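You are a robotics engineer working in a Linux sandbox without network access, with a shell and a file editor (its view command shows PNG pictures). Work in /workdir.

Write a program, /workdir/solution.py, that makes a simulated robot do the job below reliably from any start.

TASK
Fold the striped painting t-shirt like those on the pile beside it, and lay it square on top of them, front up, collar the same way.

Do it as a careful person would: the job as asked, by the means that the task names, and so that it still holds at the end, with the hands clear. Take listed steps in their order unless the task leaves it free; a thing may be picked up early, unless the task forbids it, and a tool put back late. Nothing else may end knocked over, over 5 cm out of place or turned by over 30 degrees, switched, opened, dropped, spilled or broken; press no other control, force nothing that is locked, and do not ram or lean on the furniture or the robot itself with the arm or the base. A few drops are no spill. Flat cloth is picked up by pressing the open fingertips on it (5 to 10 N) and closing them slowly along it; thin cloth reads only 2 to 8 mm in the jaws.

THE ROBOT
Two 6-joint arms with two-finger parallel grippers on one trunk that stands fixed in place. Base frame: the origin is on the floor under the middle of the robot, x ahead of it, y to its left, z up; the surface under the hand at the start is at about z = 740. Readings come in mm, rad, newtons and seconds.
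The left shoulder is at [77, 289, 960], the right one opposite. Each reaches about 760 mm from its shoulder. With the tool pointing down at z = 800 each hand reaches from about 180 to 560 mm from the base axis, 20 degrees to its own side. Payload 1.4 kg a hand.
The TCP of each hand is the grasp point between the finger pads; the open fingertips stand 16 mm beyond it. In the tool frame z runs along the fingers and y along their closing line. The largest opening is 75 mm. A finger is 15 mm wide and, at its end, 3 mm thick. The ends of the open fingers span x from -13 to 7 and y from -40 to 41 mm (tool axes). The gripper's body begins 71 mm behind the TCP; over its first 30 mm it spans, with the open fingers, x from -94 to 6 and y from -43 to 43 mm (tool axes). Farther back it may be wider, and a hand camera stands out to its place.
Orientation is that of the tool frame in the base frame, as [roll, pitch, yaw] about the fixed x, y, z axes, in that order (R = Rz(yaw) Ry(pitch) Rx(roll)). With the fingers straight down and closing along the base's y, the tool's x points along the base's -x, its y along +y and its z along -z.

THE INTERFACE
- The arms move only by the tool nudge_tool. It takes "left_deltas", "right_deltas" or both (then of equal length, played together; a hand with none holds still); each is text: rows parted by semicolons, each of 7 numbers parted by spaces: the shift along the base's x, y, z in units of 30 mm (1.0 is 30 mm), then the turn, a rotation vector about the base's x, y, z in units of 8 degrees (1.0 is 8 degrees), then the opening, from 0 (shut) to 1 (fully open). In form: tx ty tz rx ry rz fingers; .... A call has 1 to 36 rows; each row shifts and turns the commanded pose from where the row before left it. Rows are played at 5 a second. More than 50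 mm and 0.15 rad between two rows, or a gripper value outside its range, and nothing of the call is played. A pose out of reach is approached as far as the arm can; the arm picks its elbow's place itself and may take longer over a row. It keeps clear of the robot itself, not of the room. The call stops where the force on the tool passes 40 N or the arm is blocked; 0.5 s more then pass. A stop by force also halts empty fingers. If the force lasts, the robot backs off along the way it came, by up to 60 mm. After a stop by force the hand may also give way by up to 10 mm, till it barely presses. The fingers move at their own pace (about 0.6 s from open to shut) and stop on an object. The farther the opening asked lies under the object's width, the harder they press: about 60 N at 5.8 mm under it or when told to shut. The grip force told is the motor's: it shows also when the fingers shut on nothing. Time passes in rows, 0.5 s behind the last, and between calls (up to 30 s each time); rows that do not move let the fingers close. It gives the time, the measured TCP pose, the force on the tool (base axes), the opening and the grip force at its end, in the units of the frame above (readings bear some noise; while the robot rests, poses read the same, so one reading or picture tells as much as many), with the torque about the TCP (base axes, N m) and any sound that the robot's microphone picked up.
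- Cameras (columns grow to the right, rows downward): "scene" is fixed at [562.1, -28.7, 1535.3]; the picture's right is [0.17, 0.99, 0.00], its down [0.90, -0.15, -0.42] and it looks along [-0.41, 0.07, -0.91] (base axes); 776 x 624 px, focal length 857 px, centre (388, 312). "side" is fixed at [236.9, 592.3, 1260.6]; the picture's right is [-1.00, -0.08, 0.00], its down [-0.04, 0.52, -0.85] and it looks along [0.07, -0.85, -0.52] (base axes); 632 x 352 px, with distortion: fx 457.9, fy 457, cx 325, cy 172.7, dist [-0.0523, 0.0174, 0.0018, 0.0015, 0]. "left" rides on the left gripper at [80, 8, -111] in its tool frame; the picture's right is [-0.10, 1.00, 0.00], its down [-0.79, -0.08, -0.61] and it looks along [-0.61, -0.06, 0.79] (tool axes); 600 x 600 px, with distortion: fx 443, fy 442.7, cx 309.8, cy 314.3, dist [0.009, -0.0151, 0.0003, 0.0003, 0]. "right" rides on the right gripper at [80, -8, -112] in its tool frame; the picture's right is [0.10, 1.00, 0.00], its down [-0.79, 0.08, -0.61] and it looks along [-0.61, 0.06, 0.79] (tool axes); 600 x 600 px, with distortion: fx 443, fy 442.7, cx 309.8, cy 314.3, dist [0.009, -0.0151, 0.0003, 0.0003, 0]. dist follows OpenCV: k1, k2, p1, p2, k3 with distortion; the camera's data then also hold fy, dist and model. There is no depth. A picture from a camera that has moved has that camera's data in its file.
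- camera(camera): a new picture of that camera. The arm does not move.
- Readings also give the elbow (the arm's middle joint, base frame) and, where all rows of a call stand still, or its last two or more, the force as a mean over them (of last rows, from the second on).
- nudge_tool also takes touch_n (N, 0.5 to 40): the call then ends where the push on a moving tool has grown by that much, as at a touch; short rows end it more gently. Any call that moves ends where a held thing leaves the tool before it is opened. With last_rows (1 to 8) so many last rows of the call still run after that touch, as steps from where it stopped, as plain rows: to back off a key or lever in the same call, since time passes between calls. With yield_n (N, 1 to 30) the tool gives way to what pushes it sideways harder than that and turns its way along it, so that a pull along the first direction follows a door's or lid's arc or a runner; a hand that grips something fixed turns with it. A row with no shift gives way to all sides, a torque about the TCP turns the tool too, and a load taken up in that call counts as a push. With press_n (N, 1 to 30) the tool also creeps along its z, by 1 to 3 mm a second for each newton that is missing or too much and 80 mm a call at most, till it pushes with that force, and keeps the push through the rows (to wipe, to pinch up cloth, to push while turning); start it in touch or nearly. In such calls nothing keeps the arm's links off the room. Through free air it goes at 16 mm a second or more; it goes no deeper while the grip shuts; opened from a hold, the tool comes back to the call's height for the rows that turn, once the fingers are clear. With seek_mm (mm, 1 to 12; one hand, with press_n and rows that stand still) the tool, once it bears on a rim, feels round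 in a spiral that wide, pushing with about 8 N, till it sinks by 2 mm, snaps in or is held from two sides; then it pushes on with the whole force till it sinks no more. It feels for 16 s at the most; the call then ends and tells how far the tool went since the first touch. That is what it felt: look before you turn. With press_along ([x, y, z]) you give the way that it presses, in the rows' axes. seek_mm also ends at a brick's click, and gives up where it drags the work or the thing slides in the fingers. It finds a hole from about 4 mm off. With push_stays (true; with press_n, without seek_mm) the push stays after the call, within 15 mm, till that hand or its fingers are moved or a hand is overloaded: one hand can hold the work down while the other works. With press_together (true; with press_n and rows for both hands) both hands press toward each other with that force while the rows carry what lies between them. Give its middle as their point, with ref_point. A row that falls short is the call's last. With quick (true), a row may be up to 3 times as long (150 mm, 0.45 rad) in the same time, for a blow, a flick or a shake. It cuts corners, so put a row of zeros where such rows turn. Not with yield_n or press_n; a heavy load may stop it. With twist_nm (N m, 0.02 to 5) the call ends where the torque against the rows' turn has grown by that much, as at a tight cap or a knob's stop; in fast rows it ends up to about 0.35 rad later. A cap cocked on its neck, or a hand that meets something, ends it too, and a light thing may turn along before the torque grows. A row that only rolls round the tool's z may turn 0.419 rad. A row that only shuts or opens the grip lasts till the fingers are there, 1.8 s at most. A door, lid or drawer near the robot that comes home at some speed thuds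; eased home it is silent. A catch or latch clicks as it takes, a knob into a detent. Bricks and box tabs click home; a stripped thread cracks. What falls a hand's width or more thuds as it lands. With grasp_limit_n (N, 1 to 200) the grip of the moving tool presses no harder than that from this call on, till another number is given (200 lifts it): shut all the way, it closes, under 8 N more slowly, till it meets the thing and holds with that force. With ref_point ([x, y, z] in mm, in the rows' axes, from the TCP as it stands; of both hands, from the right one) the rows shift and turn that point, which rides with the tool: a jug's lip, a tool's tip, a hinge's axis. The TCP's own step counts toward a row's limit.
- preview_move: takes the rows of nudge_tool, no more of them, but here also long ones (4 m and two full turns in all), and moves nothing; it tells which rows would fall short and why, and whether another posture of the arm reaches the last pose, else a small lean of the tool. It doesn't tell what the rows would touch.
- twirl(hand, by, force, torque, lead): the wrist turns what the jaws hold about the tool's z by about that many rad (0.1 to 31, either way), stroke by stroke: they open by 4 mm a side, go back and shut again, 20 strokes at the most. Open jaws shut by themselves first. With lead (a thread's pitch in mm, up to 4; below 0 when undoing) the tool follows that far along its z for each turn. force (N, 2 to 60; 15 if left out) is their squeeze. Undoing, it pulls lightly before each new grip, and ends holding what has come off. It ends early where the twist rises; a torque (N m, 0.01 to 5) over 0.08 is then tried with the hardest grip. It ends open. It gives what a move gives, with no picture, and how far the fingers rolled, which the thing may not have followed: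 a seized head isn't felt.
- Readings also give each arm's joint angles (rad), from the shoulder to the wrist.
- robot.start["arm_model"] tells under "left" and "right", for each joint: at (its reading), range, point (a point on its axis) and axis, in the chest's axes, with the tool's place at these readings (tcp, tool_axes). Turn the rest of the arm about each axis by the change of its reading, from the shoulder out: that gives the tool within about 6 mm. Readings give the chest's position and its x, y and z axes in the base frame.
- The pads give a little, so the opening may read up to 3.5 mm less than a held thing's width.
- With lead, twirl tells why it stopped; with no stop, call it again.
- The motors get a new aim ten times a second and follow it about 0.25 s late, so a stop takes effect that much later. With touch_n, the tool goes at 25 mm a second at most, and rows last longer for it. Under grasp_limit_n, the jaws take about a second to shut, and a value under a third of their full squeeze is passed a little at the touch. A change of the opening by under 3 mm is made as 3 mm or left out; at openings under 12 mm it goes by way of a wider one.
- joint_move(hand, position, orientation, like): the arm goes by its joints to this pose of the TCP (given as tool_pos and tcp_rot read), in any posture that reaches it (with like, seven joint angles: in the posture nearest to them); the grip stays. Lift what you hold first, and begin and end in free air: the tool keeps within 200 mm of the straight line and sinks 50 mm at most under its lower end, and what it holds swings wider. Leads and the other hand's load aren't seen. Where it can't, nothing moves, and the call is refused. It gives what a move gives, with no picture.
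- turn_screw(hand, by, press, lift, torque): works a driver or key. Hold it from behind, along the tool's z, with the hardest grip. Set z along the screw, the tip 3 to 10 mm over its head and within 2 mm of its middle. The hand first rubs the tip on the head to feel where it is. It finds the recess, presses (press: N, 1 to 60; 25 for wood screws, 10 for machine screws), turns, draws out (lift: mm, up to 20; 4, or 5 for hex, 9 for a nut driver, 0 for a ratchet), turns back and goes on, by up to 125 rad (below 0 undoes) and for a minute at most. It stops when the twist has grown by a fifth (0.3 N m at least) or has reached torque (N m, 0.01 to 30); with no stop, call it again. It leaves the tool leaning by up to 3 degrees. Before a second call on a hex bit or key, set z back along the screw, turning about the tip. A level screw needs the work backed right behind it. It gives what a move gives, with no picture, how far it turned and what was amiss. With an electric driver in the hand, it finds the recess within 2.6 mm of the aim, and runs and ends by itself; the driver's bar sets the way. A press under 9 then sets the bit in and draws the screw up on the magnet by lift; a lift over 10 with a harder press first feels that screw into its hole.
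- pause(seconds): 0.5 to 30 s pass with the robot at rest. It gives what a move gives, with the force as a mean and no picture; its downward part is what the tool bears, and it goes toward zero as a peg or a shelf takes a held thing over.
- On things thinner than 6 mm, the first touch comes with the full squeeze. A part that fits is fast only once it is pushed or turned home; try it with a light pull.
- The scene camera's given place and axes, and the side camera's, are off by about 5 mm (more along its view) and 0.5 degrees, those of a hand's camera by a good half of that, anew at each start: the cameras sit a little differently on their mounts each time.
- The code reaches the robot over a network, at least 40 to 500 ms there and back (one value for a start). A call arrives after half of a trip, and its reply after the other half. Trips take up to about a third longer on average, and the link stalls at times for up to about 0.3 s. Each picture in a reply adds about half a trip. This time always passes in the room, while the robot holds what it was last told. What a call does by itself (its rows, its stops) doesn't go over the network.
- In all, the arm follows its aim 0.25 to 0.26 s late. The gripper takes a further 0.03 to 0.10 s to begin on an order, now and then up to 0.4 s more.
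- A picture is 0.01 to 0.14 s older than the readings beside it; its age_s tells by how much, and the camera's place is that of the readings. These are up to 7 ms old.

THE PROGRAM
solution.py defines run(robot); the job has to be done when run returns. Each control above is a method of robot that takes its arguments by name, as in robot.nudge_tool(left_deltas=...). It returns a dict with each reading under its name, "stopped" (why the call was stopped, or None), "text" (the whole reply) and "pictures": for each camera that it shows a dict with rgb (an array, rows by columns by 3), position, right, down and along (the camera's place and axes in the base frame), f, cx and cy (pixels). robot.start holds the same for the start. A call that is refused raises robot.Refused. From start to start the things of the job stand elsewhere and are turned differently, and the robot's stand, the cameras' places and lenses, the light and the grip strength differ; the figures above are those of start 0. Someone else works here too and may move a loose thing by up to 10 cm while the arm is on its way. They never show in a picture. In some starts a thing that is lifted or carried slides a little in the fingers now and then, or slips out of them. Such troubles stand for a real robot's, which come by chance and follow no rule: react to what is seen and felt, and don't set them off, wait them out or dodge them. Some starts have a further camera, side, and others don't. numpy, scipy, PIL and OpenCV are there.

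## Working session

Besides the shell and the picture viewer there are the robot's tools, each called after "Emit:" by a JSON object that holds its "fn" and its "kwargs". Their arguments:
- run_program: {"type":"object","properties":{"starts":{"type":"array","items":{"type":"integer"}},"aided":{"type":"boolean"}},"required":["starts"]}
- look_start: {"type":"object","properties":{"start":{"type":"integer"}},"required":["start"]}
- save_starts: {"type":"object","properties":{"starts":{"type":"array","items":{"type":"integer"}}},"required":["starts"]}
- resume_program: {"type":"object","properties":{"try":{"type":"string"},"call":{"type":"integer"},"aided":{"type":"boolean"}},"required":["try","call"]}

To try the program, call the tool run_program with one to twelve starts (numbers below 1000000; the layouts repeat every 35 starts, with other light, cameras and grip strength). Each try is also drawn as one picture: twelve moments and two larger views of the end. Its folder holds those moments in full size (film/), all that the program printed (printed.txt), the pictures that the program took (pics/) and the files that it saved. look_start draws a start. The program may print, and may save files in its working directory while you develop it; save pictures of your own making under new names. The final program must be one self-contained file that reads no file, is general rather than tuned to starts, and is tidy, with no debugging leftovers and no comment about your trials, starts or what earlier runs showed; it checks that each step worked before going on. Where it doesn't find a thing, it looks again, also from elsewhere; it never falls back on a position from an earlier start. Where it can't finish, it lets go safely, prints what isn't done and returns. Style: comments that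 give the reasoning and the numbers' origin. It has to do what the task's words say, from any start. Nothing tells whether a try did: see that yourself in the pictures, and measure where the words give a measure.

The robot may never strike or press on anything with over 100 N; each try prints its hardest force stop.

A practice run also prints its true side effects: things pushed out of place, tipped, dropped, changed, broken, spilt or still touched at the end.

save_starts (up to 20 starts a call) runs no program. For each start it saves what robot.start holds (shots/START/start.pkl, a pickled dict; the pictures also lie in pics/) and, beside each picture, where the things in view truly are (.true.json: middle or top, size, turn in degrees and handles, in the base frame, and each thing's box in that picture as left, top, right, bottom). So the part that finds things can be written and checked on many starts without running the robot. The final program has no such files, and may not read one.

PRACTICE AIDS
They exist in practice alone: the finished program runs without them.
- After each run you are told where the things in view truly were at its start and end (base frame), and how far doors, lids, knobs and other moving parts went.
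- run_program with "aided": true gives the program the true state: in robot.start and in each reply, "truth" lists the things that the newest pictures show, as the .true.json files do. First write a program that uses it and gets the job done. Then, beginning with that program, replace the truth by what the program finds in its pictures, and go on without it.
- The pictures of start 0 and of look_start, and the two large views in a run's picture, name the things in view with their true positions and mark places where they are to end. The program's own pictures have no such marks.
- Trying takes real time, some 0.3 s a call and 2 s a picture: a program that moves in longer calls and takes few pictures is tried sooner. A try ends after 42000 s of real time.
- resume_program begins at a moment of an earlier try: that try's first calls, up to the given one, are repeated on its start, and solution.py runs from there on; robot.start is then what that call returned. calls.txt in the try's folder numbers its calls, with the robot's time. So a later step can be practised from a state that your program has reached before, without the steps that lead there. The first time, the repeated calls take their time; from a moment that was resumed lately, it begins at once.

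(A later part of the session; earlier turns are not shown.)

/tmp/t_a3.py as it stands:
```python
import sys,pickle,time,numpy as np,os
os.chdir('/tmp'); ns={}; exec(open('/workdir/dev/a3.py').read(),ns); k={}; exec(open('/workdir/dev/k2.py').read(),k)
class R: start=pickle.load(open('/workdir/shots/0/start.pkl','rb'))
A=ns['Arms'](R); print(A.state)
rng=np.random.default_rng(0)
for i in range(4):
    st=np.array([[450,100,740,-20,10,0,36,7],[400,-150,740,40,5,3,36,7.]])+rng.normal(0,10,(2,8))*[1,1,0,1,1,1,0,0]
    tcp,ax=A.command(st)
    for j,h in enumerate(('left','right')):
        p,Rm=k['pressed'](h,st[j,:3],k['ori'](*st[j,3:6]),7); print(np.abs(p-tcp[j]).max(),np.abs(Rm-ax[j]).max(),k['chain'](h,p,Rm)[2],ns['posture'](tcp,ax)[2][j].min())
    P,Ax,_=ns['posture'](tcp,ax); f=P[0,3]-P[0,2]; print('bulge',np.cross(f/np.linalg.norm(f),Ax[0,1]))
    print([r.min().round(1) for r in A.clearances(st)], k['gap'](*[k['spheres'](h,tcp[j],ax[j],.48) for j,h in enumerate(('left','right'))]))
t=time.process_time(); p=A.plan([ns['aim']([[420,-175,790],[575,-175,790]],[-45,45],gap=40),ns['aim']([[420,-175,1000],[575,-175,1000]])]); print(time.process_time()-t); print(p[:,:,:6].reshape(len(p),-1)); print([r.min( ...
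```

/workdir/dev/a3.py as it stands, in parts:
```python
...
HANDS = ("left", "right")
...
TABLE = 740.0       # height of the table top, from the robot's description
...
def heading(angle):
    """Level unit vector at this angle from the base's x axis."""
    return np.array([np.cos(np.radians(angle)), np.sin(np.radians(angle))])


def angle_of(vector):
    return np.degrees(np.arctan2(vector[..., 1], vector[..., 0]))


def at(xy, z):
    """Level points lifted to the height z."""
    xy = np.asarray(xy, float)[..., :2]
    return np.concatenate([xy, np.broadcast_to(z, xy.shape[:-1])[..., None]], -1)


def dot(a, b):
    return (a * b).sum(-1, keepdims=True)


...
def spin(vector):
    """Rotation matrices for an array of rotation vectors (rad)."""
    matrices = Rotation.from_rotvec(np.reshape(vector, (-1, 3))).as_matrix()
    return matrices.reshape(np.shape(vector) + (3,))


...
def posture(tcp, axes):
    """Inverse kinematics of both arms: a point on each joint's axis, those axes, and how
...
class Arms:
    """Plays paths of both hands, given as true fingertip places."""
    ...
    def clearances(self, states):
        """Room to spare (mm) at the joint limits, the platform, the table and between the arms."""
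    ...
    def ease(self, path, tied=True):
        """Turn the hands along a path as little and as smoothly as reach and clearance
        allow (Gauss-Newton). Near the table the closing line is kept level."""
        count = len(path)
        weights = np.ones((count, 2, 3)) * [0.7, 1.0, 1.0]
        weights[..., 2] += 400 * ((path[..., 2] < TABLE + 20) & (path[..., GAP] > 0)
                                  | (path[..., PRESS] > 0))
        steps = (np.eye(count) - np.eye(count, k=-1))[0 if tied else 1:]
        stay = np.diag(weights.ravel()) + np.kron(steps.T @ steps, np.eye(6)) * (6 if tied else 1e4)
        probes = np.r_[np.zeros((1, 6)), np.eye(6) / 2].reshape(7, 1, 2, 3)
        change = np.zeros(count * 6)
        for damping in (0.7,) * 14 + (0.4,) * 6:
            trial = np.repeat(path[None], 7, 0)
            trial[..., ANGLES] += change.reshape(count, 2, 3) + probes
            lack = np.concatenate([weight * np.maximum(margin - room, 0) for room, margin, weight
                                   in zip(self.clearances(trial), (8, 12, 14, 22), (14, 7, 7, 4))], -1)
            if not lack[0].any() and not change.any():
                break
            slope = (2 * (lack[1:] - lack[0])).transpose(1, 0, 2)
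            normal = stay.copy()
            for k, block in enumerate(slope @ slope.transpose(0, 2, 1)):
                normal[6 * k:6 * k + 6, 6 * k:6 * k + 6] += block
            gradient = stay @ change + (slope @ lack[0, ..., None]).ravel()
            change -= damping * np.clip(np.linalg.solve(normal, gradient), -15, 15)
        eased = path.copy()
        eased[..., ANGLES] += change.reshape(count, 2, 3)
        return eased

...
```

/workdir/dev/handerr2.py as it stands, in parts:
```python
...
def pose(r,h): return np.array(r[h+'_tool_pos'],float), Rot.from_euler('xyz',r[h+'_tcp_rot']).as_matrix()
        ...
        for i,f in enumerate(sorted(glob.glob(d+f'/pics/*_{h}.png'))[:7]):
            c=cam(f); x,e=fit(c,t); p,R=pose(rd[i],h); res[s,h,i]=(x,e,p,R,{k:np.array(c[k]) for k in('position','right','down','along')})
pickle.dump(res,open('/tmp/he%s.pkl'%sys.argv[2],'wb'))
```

```bash
cd /workdir && python3 - <<'EOF'
s=open('dev/a3.py').read()
s=s.replace('''        for damping in (0.7,) * 14 + (0.4,) * 6:
''','''        for turn in range(24):
            # Reach comes first: the arms are parted only once both have a sensible posture.
            urgency = (14, 7, 7, np.clip((turn - 4) / 2, 0, 4))
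''').replace('''zip(self.clearances(trial), (8, 12, 14, 22), (14, 7, 7, 4))], -1)
            if not lack[0].any() and not change.any():
                break
''','''zip(self.clearances(trial), (8, 12, 14, 22), urgency)], -1)
''').replace("change -= damping * np.clip(np.linalg.solve(normal, gradient), -15, 15)","change -= (0.7 if turn < 18 else 0.3) * np.clip(np.linalg.solve(normal, gradient), -12, 12)")
open('dev/a3.py','w').write(s)
EOF
python3 /tmp/t_a3.py | tail -17
```

```text
[np.float64(81.1), np.float64(141.0), np.float64(72.6), np.float64(77.6)] 77.63287664272073
0.10184737900000002
[[ 325.5   78.3  920.3   -4.3    2.1   -1.8  297.1  -89.8  968.     5.     0.3    0.9]
 [ 337.3   46.7  904.    -8.3    4.8   -3.4  331.9 -100.4  945.7    9.8    0.4    2.1]
 [ 349.2   15.   887.7  -12.1    8.4   -5.6  366.6 -111.1  923.5   14.5    0.5    3.6]
 [ 361.   -16.7  871.4  -15.5   13.4   -8.7  401.3 -121.7  901.2   19.2    0.6    5.8]
 [ 372.8  -48.3  855.2  -19.4   19.7  -10.8  436.1 -132.4  879.    23.7    0.3    7.9]
 [ 384.6  -80.   838.9  -24.4   21.2   -9.   470.8 -143.   856.7   28.9    0.7    6.9]
 [ 396.4 -111.7  822.6  -28.7   20.8   -8.2  505.5 -153.7  834.5   34.6    3.7    3. ]
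 [ 408.2 -143.3  806.3  -33.3   22.2   -8.5  540.3 -164.3  812.2   40.5    7.6   -1.7]
 [ 420.  -175.   790.   -37.5   26.2  -11.   575.  -175.   790.    46.5   11.5   -5.6]
 [ 420.  -175.   832.   -37.3   27.9  -12.3  575.  -175.   832.    47.2   13.8   -5.7]
 [ 420.  -175.   874.   -37.1   30.   -14.2  575.  -175.   874.    47.9   17.1   -5.9]
 [ 420.  -175.   916.   -36.8   32.6  -16.2  575.  -175.   916.    48.4   19.9   -8.2]
 [ 420.  -175.   958.   -36.1   36.1  -17.6  575.  -175.   958.    48.8   22.3  -12.3]
 [ 420.  -175.  1000.   -35.3   40.2  -18.8  575.  -175.  1000.    49.1   25.   -16.8]]
[array([18., 24., 29., 31., 27., 16.,  8.,  7.,  6.,  7.,  7.,  7.,  7.,  6.]), array([175., 179., 166., 147., 128., 127., 134., 141., 149., 157., 171., 189., 208., 228.]), array([257., 240., 223., 204., 184., 168., 152., 133., 107., 144., 181., 216., 249., 280.]), array([51., 32., 29., 22., 20., 21., 21., 21., 25., 21., 21., 21., 22., 24.])]
```

```bash
cd /workdir && cat > dev/s3.py <<'EOF'
# --------------------------------------------------------------------------------------
# Seeing: the hand cameras tell bare table from cloth
# --------------------------------------------------------------------------------------

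# Half of the flat shirt's outline, as measured in pictures: (way from the hem to the
# collar, way from the middle line). Hem corner, armpit, cuff, shoulder seam, collar.
HALF_SHIRT = [(0, 166), (264, 167), (248, 205), (336, 260), (346, 252), (408, 143),
              (438, 66), (451, 54), (436, 25)]
SHIRT = np.array(HALF_SHIRT + [(a, -b) for a, b in HALF_SHIRT[::-1]], float)
RECTANGLE = np.array([(-1, 1), (1, 1), (1, -1), (-1, -1)]) / 2

CELL, CORNER = 2.0, np.array([130.0, -720.0])     # the map of the table
GRID = CORNER + CELL * np.moveaxis(np.mgrid[:330, :630], 0, -1)

# Usual size of the nine errors of a hand (see Arms.errors), from the robot's description.
ERROR_SIZES = np.array([0.045] * 3 + [3.0] * 3 + [2.5] * 3)


def disc(size):
    return cv2.getStructuringElement(cv2.MORPH_ELLIPSE, (size, size))


def placed(outline, pose):
    """An outline, or one point of it, laid on the table at the pose (x, y, angle)."""
    return pose[:2] + np.asarray(outline) @ np.array([heading(pose[2]), heading(pose[2] + 90)])


class View:
    """A picture of a hand's camera, each pixel marked cloth (1), table (-1) or unknown (0)."""

    def __init__(self, hand, picture, tcp, axes, width):
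        self.hand, self.tcp, self.axes = hand, tcp, axes
        self.offset = np.array(picture["position"], float) - tcp
        self.frame = np.array([picture[key] for key in ("right", "down", "along")], float)
        self.lens = (np.array([[picture["f"], 0, picture["cx"]],
                               [0, picture.get("fy", picture["f"]), picture["cy"]], [0, 0, 1.0]]),
                     np.array(picture.get("dist") or [0] * 5, float))
        rgb = cv2.GaussianBlur(np.asarray(picture["rgb"])[..., :3].astype(np.float32), (0, 0), 1.2)
        light = rgb.sum(2)
        warmth = (rgb[..., 0] - rgb[..., 2]) / (light + 1)
        free = ~self.own_gripper(light.shape, width)
        # Wood has a warmth of 0.2 to 0.35, the grey cloth about 0, its stripes less. Each
        # camera has its own cast, so the limit is put half way between the two it sees.
        wood = free & (warmth > 0.16)
        wood_warmth, wood_light = ((np.median(warmth[wood]), np.median(light[wood]))
                                   if wood.sum() > 2000 else (0.27, 0.8 * np.median(light[free])))
        grey = free & (light > 0.9 * wood_light) & (warmth < wood_warmth - 0.13)
        grey_warmth = np.median(warmth[grey]) if grey.sum() > 2000 else wood_warmth - 0.26
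        wood = warmth > (wood_warmth + grey_warmth) / 2
        self.stripes = free & (warmth < grey_warmth - 0.14) & (light > 0.25 * wood_light)
        # The robot is as grey as the cloth, but much darker.
        cloth = ~wood & ((light > 0.6 * wood_light) | self.stripes)
        wood &= light > 0.15 * wood_light
        self.marks = (cloth.astype(np.float32) - wood) * free

    def rays(self, pixels):
        """Directions (camera axes) of an array of (column, row)."""
        flat = cv2.undistortPoints(np.float32(pixels).reshape(-1, 1, 2), *self.lens)[:, 0]
        return np.c_[flat, np.ones(len(flat))]

    def own_gripper(self, shape, width):
        """Pixels that may show the hand itself: its outline in the plane of the fingers."""
        rows, columns = np.mgrid[:shape[0]:4, :shape[1]:4]
        rays = self.rays(np.dstack([columns, rows])) @ self.frame @ self.axes
        eye = self.offset @ self.axes
        _, y, z = (eye + rays * (-eye[0] / np.minimum(rays[:, :1], -0.01))).T
        finger = (z < 42) & (abs(abs(y) - width / 2 - 5) < np.interp(z, [-50, 0, 42], [38, 17, 11]))
        hidden = (finger | (z < -50)).reshape(rows.shape)
        return np.kron(hidden, np.ones((4, 4), bool))[:shape[0], :shape[1]]

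    def camera(self, errors):
        """The camera's true place and axes."""
        turn, shift, mount = spin(errors[self.hand, :3]), errors[self.hand, 3:6], errors[self.hand, 6:]
        return self.tcp + shift + turn @ (self.offset + self.axes @ mount), self.frame @ turn.T

    def edge_rays(self):
        """Rays through some hundred pixels where cloth borders on table."""
        table = cv2.morphologyEx(np.uint8(self.marks < 0), cv2.MORPH_OPEN, disc(5))
        cloth = cv2.morphologyEx(np.uint8(self.marks > 0), cv2.MORPH_CLOSE, disc(5))
        known = cv2.erode(cv2.morphologyEx(table | cloth, cv2.MORPH_CLOSE, disc(5)), disc(9))
        rows, columns = np.nonzero(cv2.morphologyEx(table, cv2.MORPH_GRADIENT, disc(3)) & known)
        picked = np.random.default_rng(0).permutation(len(rows))[:300]
        return self.rays(np.c_[columns, rows][picked]) if len(picked) else np.zeros((0, 3))

    def on_level(self, rays, errors, z):
        place, frame = self.camera(errors)
        rays = rays @ frame
        return (place + rays * (z - place[2]) / np.minimum(rays[:, 2:], -0.05))[:, :2]

    def from_above(self, image, errors, z):
        """An image of this view drawn on the map, as if all of it lay at the height z."""
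        place, frame = self.camera(errors)
        x, y, depth = np.moveaxis(np.float32((at(GRID, z) - place) @ frame.T), -1, 0)
        x, y = x / np.maximum(depth, 1), y / np.maximum(depth, 1)
        (matrix, (k1, k2, *_)), radius = self.lens, x * x + y * y
        scale = np.where((depth > 1) & (radius < 1.2), 1 + radius * (k1 + radius * k2), 1e4)
        return cv2.remap(np.float32(image), np.float32(matrix[0, 2] + matrix[0, 0] * x * scale),
                         np.float32(matrix[1, 2] + matrix[1, 1] * y * scale), cv2.INTER_LINEAR)


def table_map(views, errors, z):
    """Marks of the map's cells at the height z. A cell through which any view sees the
    table is empty: that takes off what a thick edge hides from a slanting view."""
    marks = np.array([view.from_above(view.marks, errors, z) for view in views])
    return np.float32(np.where(marks.min(0) < -0.01, -1, marks.max(0) > 0.01))


def search(marks, outline, angles):
    """The pose at which an outline fits the map best, to about a centimetre."""
    coarse, cell = cv2.resize(marks, None, fx=1 / 3, fy=1 / 3, interpolation=cv2.INTER_AREA), 3 * CELL
    middle = outline.mean(0)
    half = int(np.linalg.norm(outline - middle, axis=1).max() / cell) + 6
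    coarse = np.pad(coarse, half)
    best = (-np.inf, None)
    for angle in angles:
        corners = placed(outline - middle, np.array([0, 0, angle])) / cell + half
        inside = cv2.fillPoly(np.zeros((2 * half + 1,) * 2, np.float32),
                              [np.int32(np.round(corners[:, ::-1]))], 1)
        scores = cv2.matchTemplate(coarse, 2 * inside - cv2.dilate(inside, disc(9)), cv2.TM_CCORR)
        centre = CORNER + CELL + cell * np.array(np.unravel_index(scores.argmax(), scores.shape))
        if scores.max() > best[0]:
            best = (scores.max(), np.r_[placed(-middle, np.r_[centre, angle]), angle])
    return best[1]


def off_outline(points, outline):
    """Distance of points from an outline that runs clockwise; below 0 inside."""
    sides = np.roll(outline, -1, 0) - outline
    away = points[:, None] - outline
    away = away - sides * np.clip(dot(away, sides) / dot(sides, sides), 0, 1)
    nearest = dot(away, away)[..., 0].argmin(1)
    away, sides = away[np.arange(len(points)), nearest], sides[nearest]
    return np.hypot(*away.T) * np.sign(sides[:, 0] * away[:, 1] - sides[:, 1] * away[:, 0])


def robust_fit(misses, guess, usual, sizes):
    """Gauss-Newton on misses(x) (mm), heeding ever less those that are far off. x is
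    expected to lie within about its sizes of its usual value."""
    x = np.array(guess, float)
    for limit in (30, 20, 14, 10, 7, 5, 4, 3, 3, 3, 3):
        miss = misses(x)
        slopes = np.array([misses(x + step) - miss for step in np.diag(sizes / 200)]).T * 200
        # Neighbouring edge pixels share their errors, so each counts as 4 mm uncertain.
        weights = 1 / (1 + (miss / limit) ** 2) ** 2 / max(4, limit) ** 2
        normal = slopes.T @ (slopes * weights[:, None]) + np.eye(len(x))
        x -= sizes * np.linalg.solve(normal, slopes.T @ (weights * miss) + (x - usual) / sizes)
    return x


def fit_shirt(views, pose, errors):
    """The flat shirt's pose and both hands' errors, from its outline in all the views.
    Also gives, for each view, the share of its edges near the shirt that lie on the outline."""
    rays = [view.edge_rays() for view in views]

    def misses(x):
        return [off_outline(view.on_level(ray, x[3:].reshape(2, 9), TABLE + 2), placed(SHIRT, x[:3]))
                for view, ray in zip(views, rays)]

    x = robust_fit(lambda x: np.concatenate(misses(x)), np.r_[pose, errors.ravel()],
                   np.r_[pose, np.zeros(18)], np.r_[50, 50, 20, ERROR_SIZES, ERROR_SIZES])
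    shares = [((abs(miss) < 4).sum() + 1) / ((abs(miss) < 60).sum() + 1) for miss in misses(x)]
    return x[:3], x[3:].reshape(2, 9), np.array(shares)


def fit_pile(views, errors, z):
    """Middle, angle, length and width of the pile, and the share of its outline that shows."""
    marks = table_map(views, errors, z)
    guess = np.r_[search(marks, RECTANGLE * [235, 190], range(-30, 31, 6)), 235, 190]
    points = np.concatenate([view.on_level(view.edge_rays(), errors, z) for view in views])
    points = points[abs(off_outline(points, placed(RECTANGLE * guess[3:], guess))) < 30]
    x = robust_fit(lambda x: off_outline(points, placed(RECTANGLE * x[3:], x)), guess, guess,
                   np.array([50, 50, 20, 20, 20.0]))
    local = (points - x[:2]) @ np.array([heading(x[2]), heading(x[2] + 90)]).T
    sides = [(abs(sign * local[:, k] - x[3 + k] / 2) < 8).sum() for k in (0, 1) for sign in (1, -1)]
    return x, sides


EOF
cat > dev/tv3.py <<'EOF'
"""offline helpers: load v3 namespace, build Views from saved pictures"""
import sys,pickle,json,glob,os,time,numpy as np,cv2
from scipy.spatial.transform import Rotation as Rot
ns={}; exec(open('/workdir/dev/a3.py').read()+open('/workdir/dev/s3.py').read(),ns); globals().update({k:v for k,v in ns.items() if k[:2]!='__'})
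def cam(f):
    j=json.load(open(f[:-4]+'.json')); j['rgb']=cv2.imread(f)[:,:,::-1]; return j
def view(f,r):
    h=0 if 'left' in os.path.basename(f) else 1; n=HANDS[h]
    return View(h,cam(f),np.array(r[n+'_tool_pos']),Rot.from_euler('xyz',r[n+'_tcp_rot']).as_matrix(),r[n+'_width'])
def truth(s):
    T=[t for f in glob.glob(f'/workdir/shots/{s%35}/pics/*.true.json') for t in json.load(open(f))['things']]
    t=[t for t in T if 'corners' in t][0]; c=np.array(t['own_corners']); hem=(c[0]+c[1])/2
    P=[t for t in T if t['name'].startswith('folded')]; P.sort(key=lambda t:-t['centre'][2])
    return np.r_[hem[:2],angle_of(np.array(t['neck'])-hem)],(P[0] if P else None)
def show(m): return np.uint8((m+1)*127)[::-1,::-1]
EOF
cat > /tmp/t_c.py <<'EOF'
import sys; sys.path.insert(0,'/workdir/dev')
from tv3 import *
ims=[]
for s in (0,3,4,6,9,10,14,17,18,25,32,34):
    d=f'/workdir/runs/011_start{s}/'; rd=pickle.load(open(d+'reads.pkl','rb')); F=sorted(glob.glob(d+'pics/0*[tf]t.png'))[2:]
    t0=time.process_time()
    V=[view(f,rd[i//2]) for i,f in enumerate(F[:12])]+[view(f,rd[6+i]) for i,f in enumerate(F[12:])]; t1=time.process_time()
    E=np.zeros((2,9)); m=table_map(V[:2],E,742); t2=time.process_time(); p0=search(m,SHIRT,range(-180,180,6)); t3=time.process_time(); tp,pile=truth(s)
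    p1,E1,sh1=fit_shirt(V[:2],p0,E); t4=time.process_time()
    p2,E2,sh2=fit_shirt(V[:2]+V[4:6],p1,E1)
    p3,E3,sh3=fit_shirt(V[:12],p2,E2)
    print(s,'search',p0-tp,'2v',p1-tp,(sh1*100).round(),'4v',p2-tp,(sh2*100).round(),'12v',p3-tp,(sh3*100).round(),'t',np.array([(t1-t0)/15,t2-t1,t3-t2,t4-t3])*1000)
    for E,p in((E1,p1),(E2,p2),(E3,p3)): print('    w',np.degrees(E[:,:3]).ravel(),'rel shift',(E[:,3:5]-(p-tp)[:2]).ravel(),'z',E[:,5],'mount',E[:,6:].ravel())
    for k in ([12],[13],[14],[12,14]):
        x,sd=fit_pile([V[i] for i in k],E2,772); print('    pile',k,x-(np.r_[pile['centre'][:2]+(p2-tp)[:2],pile['yaw']+90,229,189] if pile else 0),np.array(sd))
    ims.append(show(table_map(V[:2]+V[12:13],E2,742)))
cv2.imwrite('/workdir/dev/m1.png',np.vstack([np.hstack(ims[i:i+3]) for i in range(0,12,3)]))
EOF
python3 /tmp/t_c.py
```

```text
0 search [-22.9   2.   -1.1] 2v [ 6.1 -5.   2.1] [69. 92.] 4v [ -9.9 -11.6   1.9] [46. 95. 87.] 12v [-11.1   3.5  -0. ] [78. 66.  5. 92. 88.] t [ 10.6  14.8  58.1 159. ]
    w [-0.4 -2.2  1.   0.   0.   0. ] rel shift [-6.2  5.1 -6.1  5. ] z [6.7 0. ] mount [ 0.   0.2 -4.7  0.   0.   0. ]
    w [-1.9 -0.3 -0.3  0.   0.   0. ] rel shift [ 9.9 12.   9.9 11.6] z [7. 0.] mount [-0.1  0.3 -4.9  0.   0.   0. ]
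    w [-0.7  0.5 -1.9  0.   0.   0. ] rel shift [11.1 -2.9 11.1 -3.5] z [6.4 0. ] mount [ 5.2  8.4 -5.4  0.   0.   0. ]Traceback (most recent call last):
  File "/tmp/t_c.py", line 15, in <module>
    x,sd=fit_pile([V[i] for i in k],E2,772); print('    pile',k,x-(np.r_[pile['centre'][:2]+(p2-tp)[:2],pile['yaw']+90,229,189] if pile else 0),np.array(sd))
                   ~^^^
IndexError: list index out of range
```

```bash
cd /workdir && sed -i 's/0\*\[tf\]t.png/0*t.png/' /tmp/t_c.py && python3 /tmp/t_c.py
```

```text
0 search [-10.9  -4.   -1.1] 2v [ 0.   0.3 -0.2] [100. 100.] 4v [-1.4  0.1 -0.2] [100. 100. 100. 100.] 12v [4.7 0.5 0.3] [ 96.  98. 100.  97. 100. 100.  99.  93.  88. 100.  95.  96.] t [ 28.2  11.9  57.9 164.6]
    w [ 0.1 -3.5 -2.6  0.7 -1.9  3.9] rel shift [ 0.  -3.4 -0.1  2.9] z [ 1.8 -1.2] mount [-2.2  0.2 -1.2 -2.2 -0.   0.9]
    w [ 0.2 -3.1 -2.5  0.6 -1.6  3.9] rel shift [ 1.7 -2.9  1.1  2.8] z [ 2.1 -0.7] mount [-2.8  0.7 -1.5 -2.6 -0.8  0.5]
    w [ 1.1 -3.5 -1.8  0.2 -1.8  4.4] rel shift [-6.4 -6.2 -1.6  5.8] z [-3.7 -3.3] mount [-1.8  5.  -7.4 -2.4 -4.3 -1.1]
    pile [12] [-15.7  12.2   0.6   6.1  -9. ] [66  0 83 81]
    pile [13] [  2.4  16.2  -1.  -18.6   1.2] [40 32  0 68]
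    pile [14] [110.  386.1   5.7   6.    1.4] [ 0  3  0 61]
    pile [12, 14] [-15.8  11.1   0.4   5.4 -11.4] [112   0 177  81]
3 search [17.1 -3.   0.8] 2v [-6.   3.9 -2.3] [ 94. 100.] 4v [-3.3  3.6 -1.3] [ 97. 100.  34.  98.] 12v [-0.4  4.3 -0.5] [ 93. 100.  98.  98.  46.  86.  99.  86.  90. 100.  95. 100.] t [ 25.1   8.8  61.6 172.4]
    w [-0.5  2.8 -0.9  0.1  3.3  1.4] rel shift [ 6.1 -4.7  6.  -3.1] z [-0.8 -2.2] mount [-0.5  0.1  0.6 -0.5  0.   1.6]
    w [-1.3  3.2  0.2  1.2  3.1  1.8] rel shift [ 3.4 -1.8  3.2 -5.3] z [-3.6 -4.1] mount [ 1.   2.1  2.5  2.2 -1.4  3. ]
    w [-1.2  2.4  1.1  1.5  2.4  2.9] rel shift [-1.5  1.1  2.3 -8.9] z [-6.2 -6.3] mount [-0.1 -2.4  0.9 -4.   0.9  3.7]
    pile [12] [ 338.6 -489.2    0.   233.3  181.8] [28  0 81 79]
    pile [13] [ 355.9 -487.     0.5  208.8  185.6] [20 20 23 20]
    pile [14] [ 373.8 -173.6    3.4  234.9  187.6] [ 0 34  8 64]
    pile [12, 14] [ 339.7 -489.1    0.2  235.3  182.1] [ 37   0 112  79]
4 search [  9.1 -12.5  -1.3] 2v [-6.9  4.  -1.2] [100.  98.] 4v [-9.3  5.2 -0.3] [100.  95. 100.  93.] 12v [-0.3 -0.8 -0.4] [98. 97. 94. 93. 64. 74. 90. 93. 91. 96. 98. 97.] t [ 25.1   9.2  59.9 175.4]
    w [ 2.6  0.6 -1.6 -1.4  1.9  4.6] rel shift [ 7.4 -2.7  6.5 -5.3] z [ 0.2 -3.8] mount [ 0.9  0.3 -0.1  0.9  0.4  2.6]
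    w [ 2.3  1.4 -0.7 -1.2  3.1  6.1] rel shift [  7.2   0.3  12.3 -10.2] z [0.  0.9] mount [ 2.3  3.5  0.1 -0.9 -3.6 -1.2]
    w [ 1.2 -0.  -1.  -1.8  1.   5. ] rel shift [ 0.5  5.   0.5 -2.6] z [-6.9 -7.8] mount [ 0.4 -1.   0.7 -0.3 -3.8  1. ]
    pile [12] [-10.2 -19.6   1.5   5.9  -6.6] [68  0 99 84]
    pile [13] [  2.6 -21.2   0.3 -13.3   1.3] [46 27  0 98]
    pile [14] [  2.8 -13.8   2.4 -14.7   1.3] [72 36 92  0]
    pile [12, 14] [  1.  -18.2   0.3 -14.9  -6.1] [136  38 157  84]
6 search [ 4.3 -3.5 -0.7] 2v [ 4.8 -3.8  1.3] [100.  98.] 4v [-2.4 -3.   0.8] [100.  98.  95.  95.] 12v [ 1.2 -0.5 -0. ] [ 98. 100.  97.  98.  54.  94.  94. 100.  85.  99. 100.  98.] t [ 25.2   8.8  59.7 166.8]
    w [ 1.1  1.3  3.  -0.   0.5  0.1] rel shift [-4.3  4.  -5.3  3.8] z [-1.9 -2.7] mount [0.1 0.4 1.3 0.1 0.4 1.8]
    w [ 1.1  2.6  2.2 -0.   1.7 -0.1] rel shift [4.6 5.2 0.3 1.1] z [-1.7 -2.6] mount [-2.6  2.   0.8 -0.6 -0.5  1.6]
    w [ 0.4  0.9  1.7  0.6  0.6 -1.3] rel shift [-2.5  5.6  0.4 -3.4] z [-6.8 -8.3] mount [-3.  -0.5 -1.1 -0.2  9.6 -0.9]
    pile [12] [-28.9 -13.7  -0.3   5.9 -11.6] [77  0 85 71]
    pile [13] [-41.9  -1.3   0.1   5.8   1.1] [ 17   0   0 118]
    pile [14] [ -1.9  -5.7   3.1 -21.   -8.4] [54 31 74 21]
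    pile [12, 14] [-25.1 -14.2   3.    6.  -14.6] [107   0  99  96]
9 search [-9.7 -8.5  1.8] 2v [ 0.6 -1.3  0.2] [98. 95.] 4v [ 1.9 -0.8 -0.1] [ 98.  95. 100.  87.] 12v [ 1.4 -1.2  0.1] [ 98.  95.  99.  98. 100.  88.  95. 100. 100. 100.  99.  93.] t [ 24.3   9.2  58.6 169.6]
    w [ 0.1  0.9 -0.4  0.7 -0.9 -0.3] rel shift [-0.9 -0.2 -0.4  2.8] z [-1.3 -1.4] mount [-1.1 -0.2  0.9 -1.  -0.1  1. ]
    w [-0.2  0.9 -0.6  0.7 -0.8 -0.5] rel shift [-2.2  0.3 -1.7  1.2] z [-2.  -1.2] mount [-0.7  1.4  1.4 -1.7 -1.7  0.7]
    w [-0.9  0.7 -1.   0.8 -1.3 -0.4] rel shift [-0.8  4.7 -1.6 -0.3] z [-5.5 -3.1] mount [-1.9 -2.3  1.7 -2.3  1.  -0.1]
    pile [12] [-10.    4.9   0.2 -18.  -12.2] [21 70 81 74]
    pile [13] [-27.8  13.4  -1.3   6.2   1.2] [ 5  0  0 32]
    pile [14] [ -9.5   4.2   1.4 -19.1 -10.5] [40 45 56 56]
    pile [12, 14] [-10.9   4.9  -0.1 -21.2 -11.2] [ 70 117 132 130]
10 search [ 4.6 13.  -2.2] 2v [-1.7  0.1 -0.7] [100. 100.] 4v [-1.2 -0.9  0.2] [100. 100. 100. 100.] 12v [2.8 2.1 0.2] [ 95.  94.  99.  98. 100.  92. 100.  84. 100.  97.  95.  99.] t [ 24.7   9.1  58.5 164.7]
    w [ 1.2 -0.3 -1.2 -1.7  0.3  1.1] rel shift [ 1.5 -1.7  2.   1.6] z [ 0.3 -0.6] mount [-1.1 -0.1 -0.2 -1.2 -0.1  0.4]
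    w [ 1.   0.4 -0.4 -1.4  0.5  2. ] rel shift [0.  0.9 2.3 1.2] z [ 0.1 -1.1] mount [-1.   2.6 -0.  -2.1 -3.4  0.7]
    w [ 1.   0.2 -0.4 -0.6 -0.4  2.2] rel shift [-3.9 -1.1 -0.9 -2.4] z [-1.7 -5.7] mount [ 1.1  3.5 -0.7 -3.8  0.2  2.1]
    pile [12] [-18.9  -9.3  -0.2   6.   -5.9] [ 44   0  85 100]
    pile [13] [ -4.7  -5.   -1.2 -16.8   0.3] [27 37  5 20]
    pile [14] [  5.2 381.8  -4.8   6.    4.2] [ 0  0  9 69]
    pile [12, 14] [-15.6  -9.1  -0.3   6.3  -5.6] [ 81   0 140 100]
14 search [ 0.6 -8.5  3.1] 2v [-2.5 -5.1  2. ] [99. 99.] 4v [0.7 0.2 0.5] [100.  99. 100.  87.] 12v [-1.3  4.4 -0.1] [ 99.  92.  99.  98. 100.  86. 100.  97.  97.  96. 100.  89.] t [ 24.8   9.3  58.9 169.2]
    w [ 1.7 -0.4  0.1  1.1  1.2 -1.1] rel shift [2.1 5.5 2.8 4.6] z [ 1.6 -2.7] mount [ 0.3 -0.2 -1.1  0.4 -0.2  1.8]
    w [ 1.6 -0.7 -1.3  1.3  1.8 -2.4] rel shift [ 1.   1.9 -2.2 -2.4] z [ 1.1 -2.9] mount [ 1.   2.5 -0.7 -1.3 -2.8  1.7]
    w [ 1.1 -0.4 -2.1  2.1  1.4 -3.1] rel shift [ 2.  -1.2  0.9 -6.3] z [-2.9 -6. ] mount [ 4.5  3.5 -1.7  0.6  5.9  0.3]
    pile [12] [-36.6 -14.4   0.9   5.7 -14.4] [57  0 89 89]
    pile [13] [-32.8  -2.2   0.3 -27.1   2.3] [23 16  0 46]
    pile [14] [ -5.5  -5.8   2.5 -24.1 -10.2] [66 19 72 10]
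    pile [12, 14] [ -8.4 -13.3   0.4 -24.7 -13.7] [ 71  30 130  90]
17 search [ 4.2 -1.   2.6] 2v [-0.9 -0.3  0.4] [100. 100.] 4v [-3.5  4.4  0.4] [100. 100.  87.  88.] 12v [ 1.   1.7 -0.3] [100. 100. 100.  95.  85.  39.  99.  94. 100. 100. 100.  95.] t [ 25.3   8.8  60.5 170.6]
    w [-0.3 -0.1  1.2 -0.9  2.7 -0.8] rel shift [ 1.   0.6  0.9 -0. ] z [-0.4 -2.1] mount [0.2 0.1 0.3 0.2 0.  1.5]
    w [-0.4  0.1  1.3  0.2  3.8 -0. ] rel shift [ 1.  -0.8  6.5 -7.8] z [-0.4 -2.5] mount [ 2.6  1.5  0.3 -1.6 -3.2  1.1]
    w [-0.9 -0.5  0.5 -0.8  2.4 -1.8] rel shift [-0.1  1.8 -1.  -5. ] z [-3.7 -5.1] mount [-0.4 -0.1 -1.2 -2.5  2.6 -0.2]
    pile [12] [-28.5 -21.5  -0.1   5.9 -11.8] [79  0 84 89]
    pile [13] [-36.7 -14.6   0.3   5.2   1.1] [22  0  0 90]
    pile [14] [ -2.3 -11.8   3.5 -20.3  -8.3] [74 50 85 28]
    pile [12, 14] [-18.8 -21.4   0.5   5.7 -12. ] [ 99   0 126  89]
18 search [16.4  7.3 -4.6] 2v [ 1.9  0.8 -1. ] [100.  96.] 4v [ 3.8 -0.8 -0.2] [100.  96. 100.  87.] 12v [-3.   4.2 -1.2] [ 92.  96.  95.  87. 100.  87.  78.  98. 100. 100.  92.  98.] t [ 25.7   9.6  60.1 173. ]
    w [-0.2  4.7  0.4  0.   2.5 -4.1] rel shift [-2.6  1.  -1.1 -2.6] z [ 0.8 -0.4] mount [ 1.3 -0.5 -0.6  1.2 -0.6  0.2]
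    w [-0.1  5.1  1.1  0.5  1.9 -3.6] rel shift [-3.9  2.6 -3.7 -1.1] z [ 1.3 -2. ] mount [ 0.9 -0.3 -1.   2.5 -0.3  1.6]
    w [-1.7  5.  -0.2  1.4  1.3 -4.3] rel shift [  9.1   2.6  -2.8 -10.7] z [-1.8 -5.3] mount [ 6.6 -8.7  1.5 -1.7  8.7  0.8]
    pile [12] [-39.8 -11.9   0.    6.2  -3.8] [32  0 55 92]
    pile [13] [-32.5  -2.3   0.3 -21.5  -0.6] [15 16 32 21]
    pile [14] [-19.3 392.1 -21.    3.6  -1.6] [15 27  5 81]
    pile [12, 14] [-32.5 -11.7   0.1   6.7  -3.7] [40  0 73 92]
25 search [-7.1  2.6 -0.7] 2v [ 0.7  4.3 -0.2] [100.  97.] 4v [ 1.3  4.2 -0.2] [100.  99.  61.  96.] 12v [ 2.4 -2.9  0.1] [ 99.  99.  76.  98.  58.  79. 100.  96.  96.  89.  99.  93.] t [ 25.9  15.6  61.  173. ]
    w [-1.6 -0.6  3.1  0.  -0.4  2.8] rel shift [ 0.2 -3.9 -1.6 -4.6] z [-1.6 -0.7] mount [0.2 0.6 1.1 0.2 0.7 0.4]
    w [-2.  -1.   3.3 -1.1 -0.1  2.8] rel shift [-2.5 -3.2  0.2 -5.2] z [-2.3 -0.2] mount [ 2.   0.3  1.7 -5.6 -0.4 -0.9]
    w [-2.4 -1.4  3.5 -1.7 -0.6  2.8] rel shift [ 0.2  2.7 -4.8  3.9] z [-6.6 -1.8] mount [-0.6 -6.4 -0.6  0.9 -2.7 -5.1]
    pile [12] [-10.5 -10.1   1.    5.8 -10.4] [58  0 72 79]
    pile [13] [  1.8 -12.   -1.1 -21.1   4.3] [23 22  0 64]
    pile [14] [  0.8  -6.2   2.1 -21.4   1.4] [70 26 96  0]
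    pile [12, 14] [  0.1  -5.2  -0.4 -18.4  -3.5] [126  27 133  78]
32 search [ 8.9  3.6 -2.1] 2v [ 1.9  9.7 -1.7] [100. 100.] 4v [-0.1  0.1 -0.2] [100. 100. 100.  80.] 12v [-1.   1.   0.4] [100. 100. 100.  95. 100.  80.  98.  96. 100. 100. 100.  99.] t [ 25.5  14.7  59.5 172. ]
    w [ 1.1  0.6  2.6  0.8  2.1 -2.4] rel shift [-2.1 -9.8 -1.7 -9.4] z [-2.4 -0.4] mount [-0.1 -0.2  1.6 -0.2 -0.1  0.3]
    w [-0.4  1.8  3.5  0.5  2.3 -1. ] rel shift [-1.3  2.   1.5 -2.2] z [-3.7 -0.3] mount [ 0.3  0.8  2.5  0.6 -1.1  0. ]
    w [-0.7  1.4  4.5  1.3  1.6 -0.4] rel shift [ 0.4  4.5  1.8 -6.1] z [-6.5 -6.4] mount [ 1.4 -6.5  1.2 -1.2  2.9 -4.2]
    pile [12] [-28.5 -15.2   0.6   6.1  -1.2] [57  0 42 58]
    pile [13] [-23.4 -14.1   0.3 -17.7   2.4] [29 29 59 22]
    pile [14] [-11.3 358.4 -11.7   6.8   1.8] [16 65 10 97]
    pile [12, 14] [ -8.5 355.2 -15.5  11.8   9.6] [ 17  60  10 136]
34 search [-19.6   1.9   0.8] 2v [-1.3  0.3  1. ] [100.  99.] 4v [-3.6  6.4 -0.7] [100.  99. 100.  90.] 12v [-0.9  7.4 -0.8] [100. 100.  99.  94. 100.  70.  67. 100. 100. 100. 100.  96.] t [ 26.    9.6  60.9 172.5]
    w [-0.5 -2.4  2.9 -1.6  1.5  1.3] rel shift [ 1.6 -2.1  1.   1.8] z [-2.6 -1.2] mount [-1.2  0.   1.8 -1.5  0.2  0.8]
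    w [-0.6 -2.6  1.4 -1.8  3.  -0.2] rel shift [ 3.9 -7.6  3.3 -5. ] z [-2.7  0. ] mount [-0.7  1.5  2.  -3.4 -1.3 -0.3]
    w [-0.5 -2.6  1.2 -1.   1.5 -0.7] rel shift [ 3.5 -6.3 -1.4 -7.4] z [-1.7 -7.3] mount [-2.7  2.1  2.9 -2.6  3.3 -2.5]
    pile [12] [-21.  -23.1   0.    5.9 -11.2] [76  0 89 90]
    pile [13] [ -7.5 -18.1  -0.8 -17.6   1.4] [33 24  0 94]
    pile [14] [ -1.8 -16.5   1.5 -22.1   1.2] [ 91  33 106   0]
    pile [12, 14] [ -3.7 -21.5  -1.5 -20.1  -9.8] [146  31 133  87]
```

```bash
cd /workdir && cat > /tmp/t_d.py <<'EOF'
import sys; sys.path.insert(0,'/workdir/dev')
from tv3 import *
ims=[]
for s in (0,4,17,34):
    d=f'/workdir/runs/011_start{s}/'; rd=pickle.load(open(d+'reads.pkl','rb')); F=sorted(glob.glob(d+'pics/0*t.png'))[2:]
    for f,r in [(F[1],rd[0]),(F[5],rd[2]),(F[12],rd[6]),(F[13],rd[7]),(F[14],rd[8])]:
        v=view(f,r); im=cv2.imread(f).copy(); im[v.marks==0]//=3; im[v.marks==0,2]+=60
        for x,y,_ in v.edge_rays(): cv2.circle(im,(int(x*443+v.lens[0][0,2]),int(y*443+v.lens[0][1,2])),3,(0,255,0),-1)
        ims.append(cv2.resize(im,(360,360)))
cv2.imwrite('/workdir/dev/m1.png',np.vstack([np.hstack(ims[i:i+5]) for i in range(0,20,5)]))
EOF
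python3 /tmp/t_d.py
```

```text
(no output)
```

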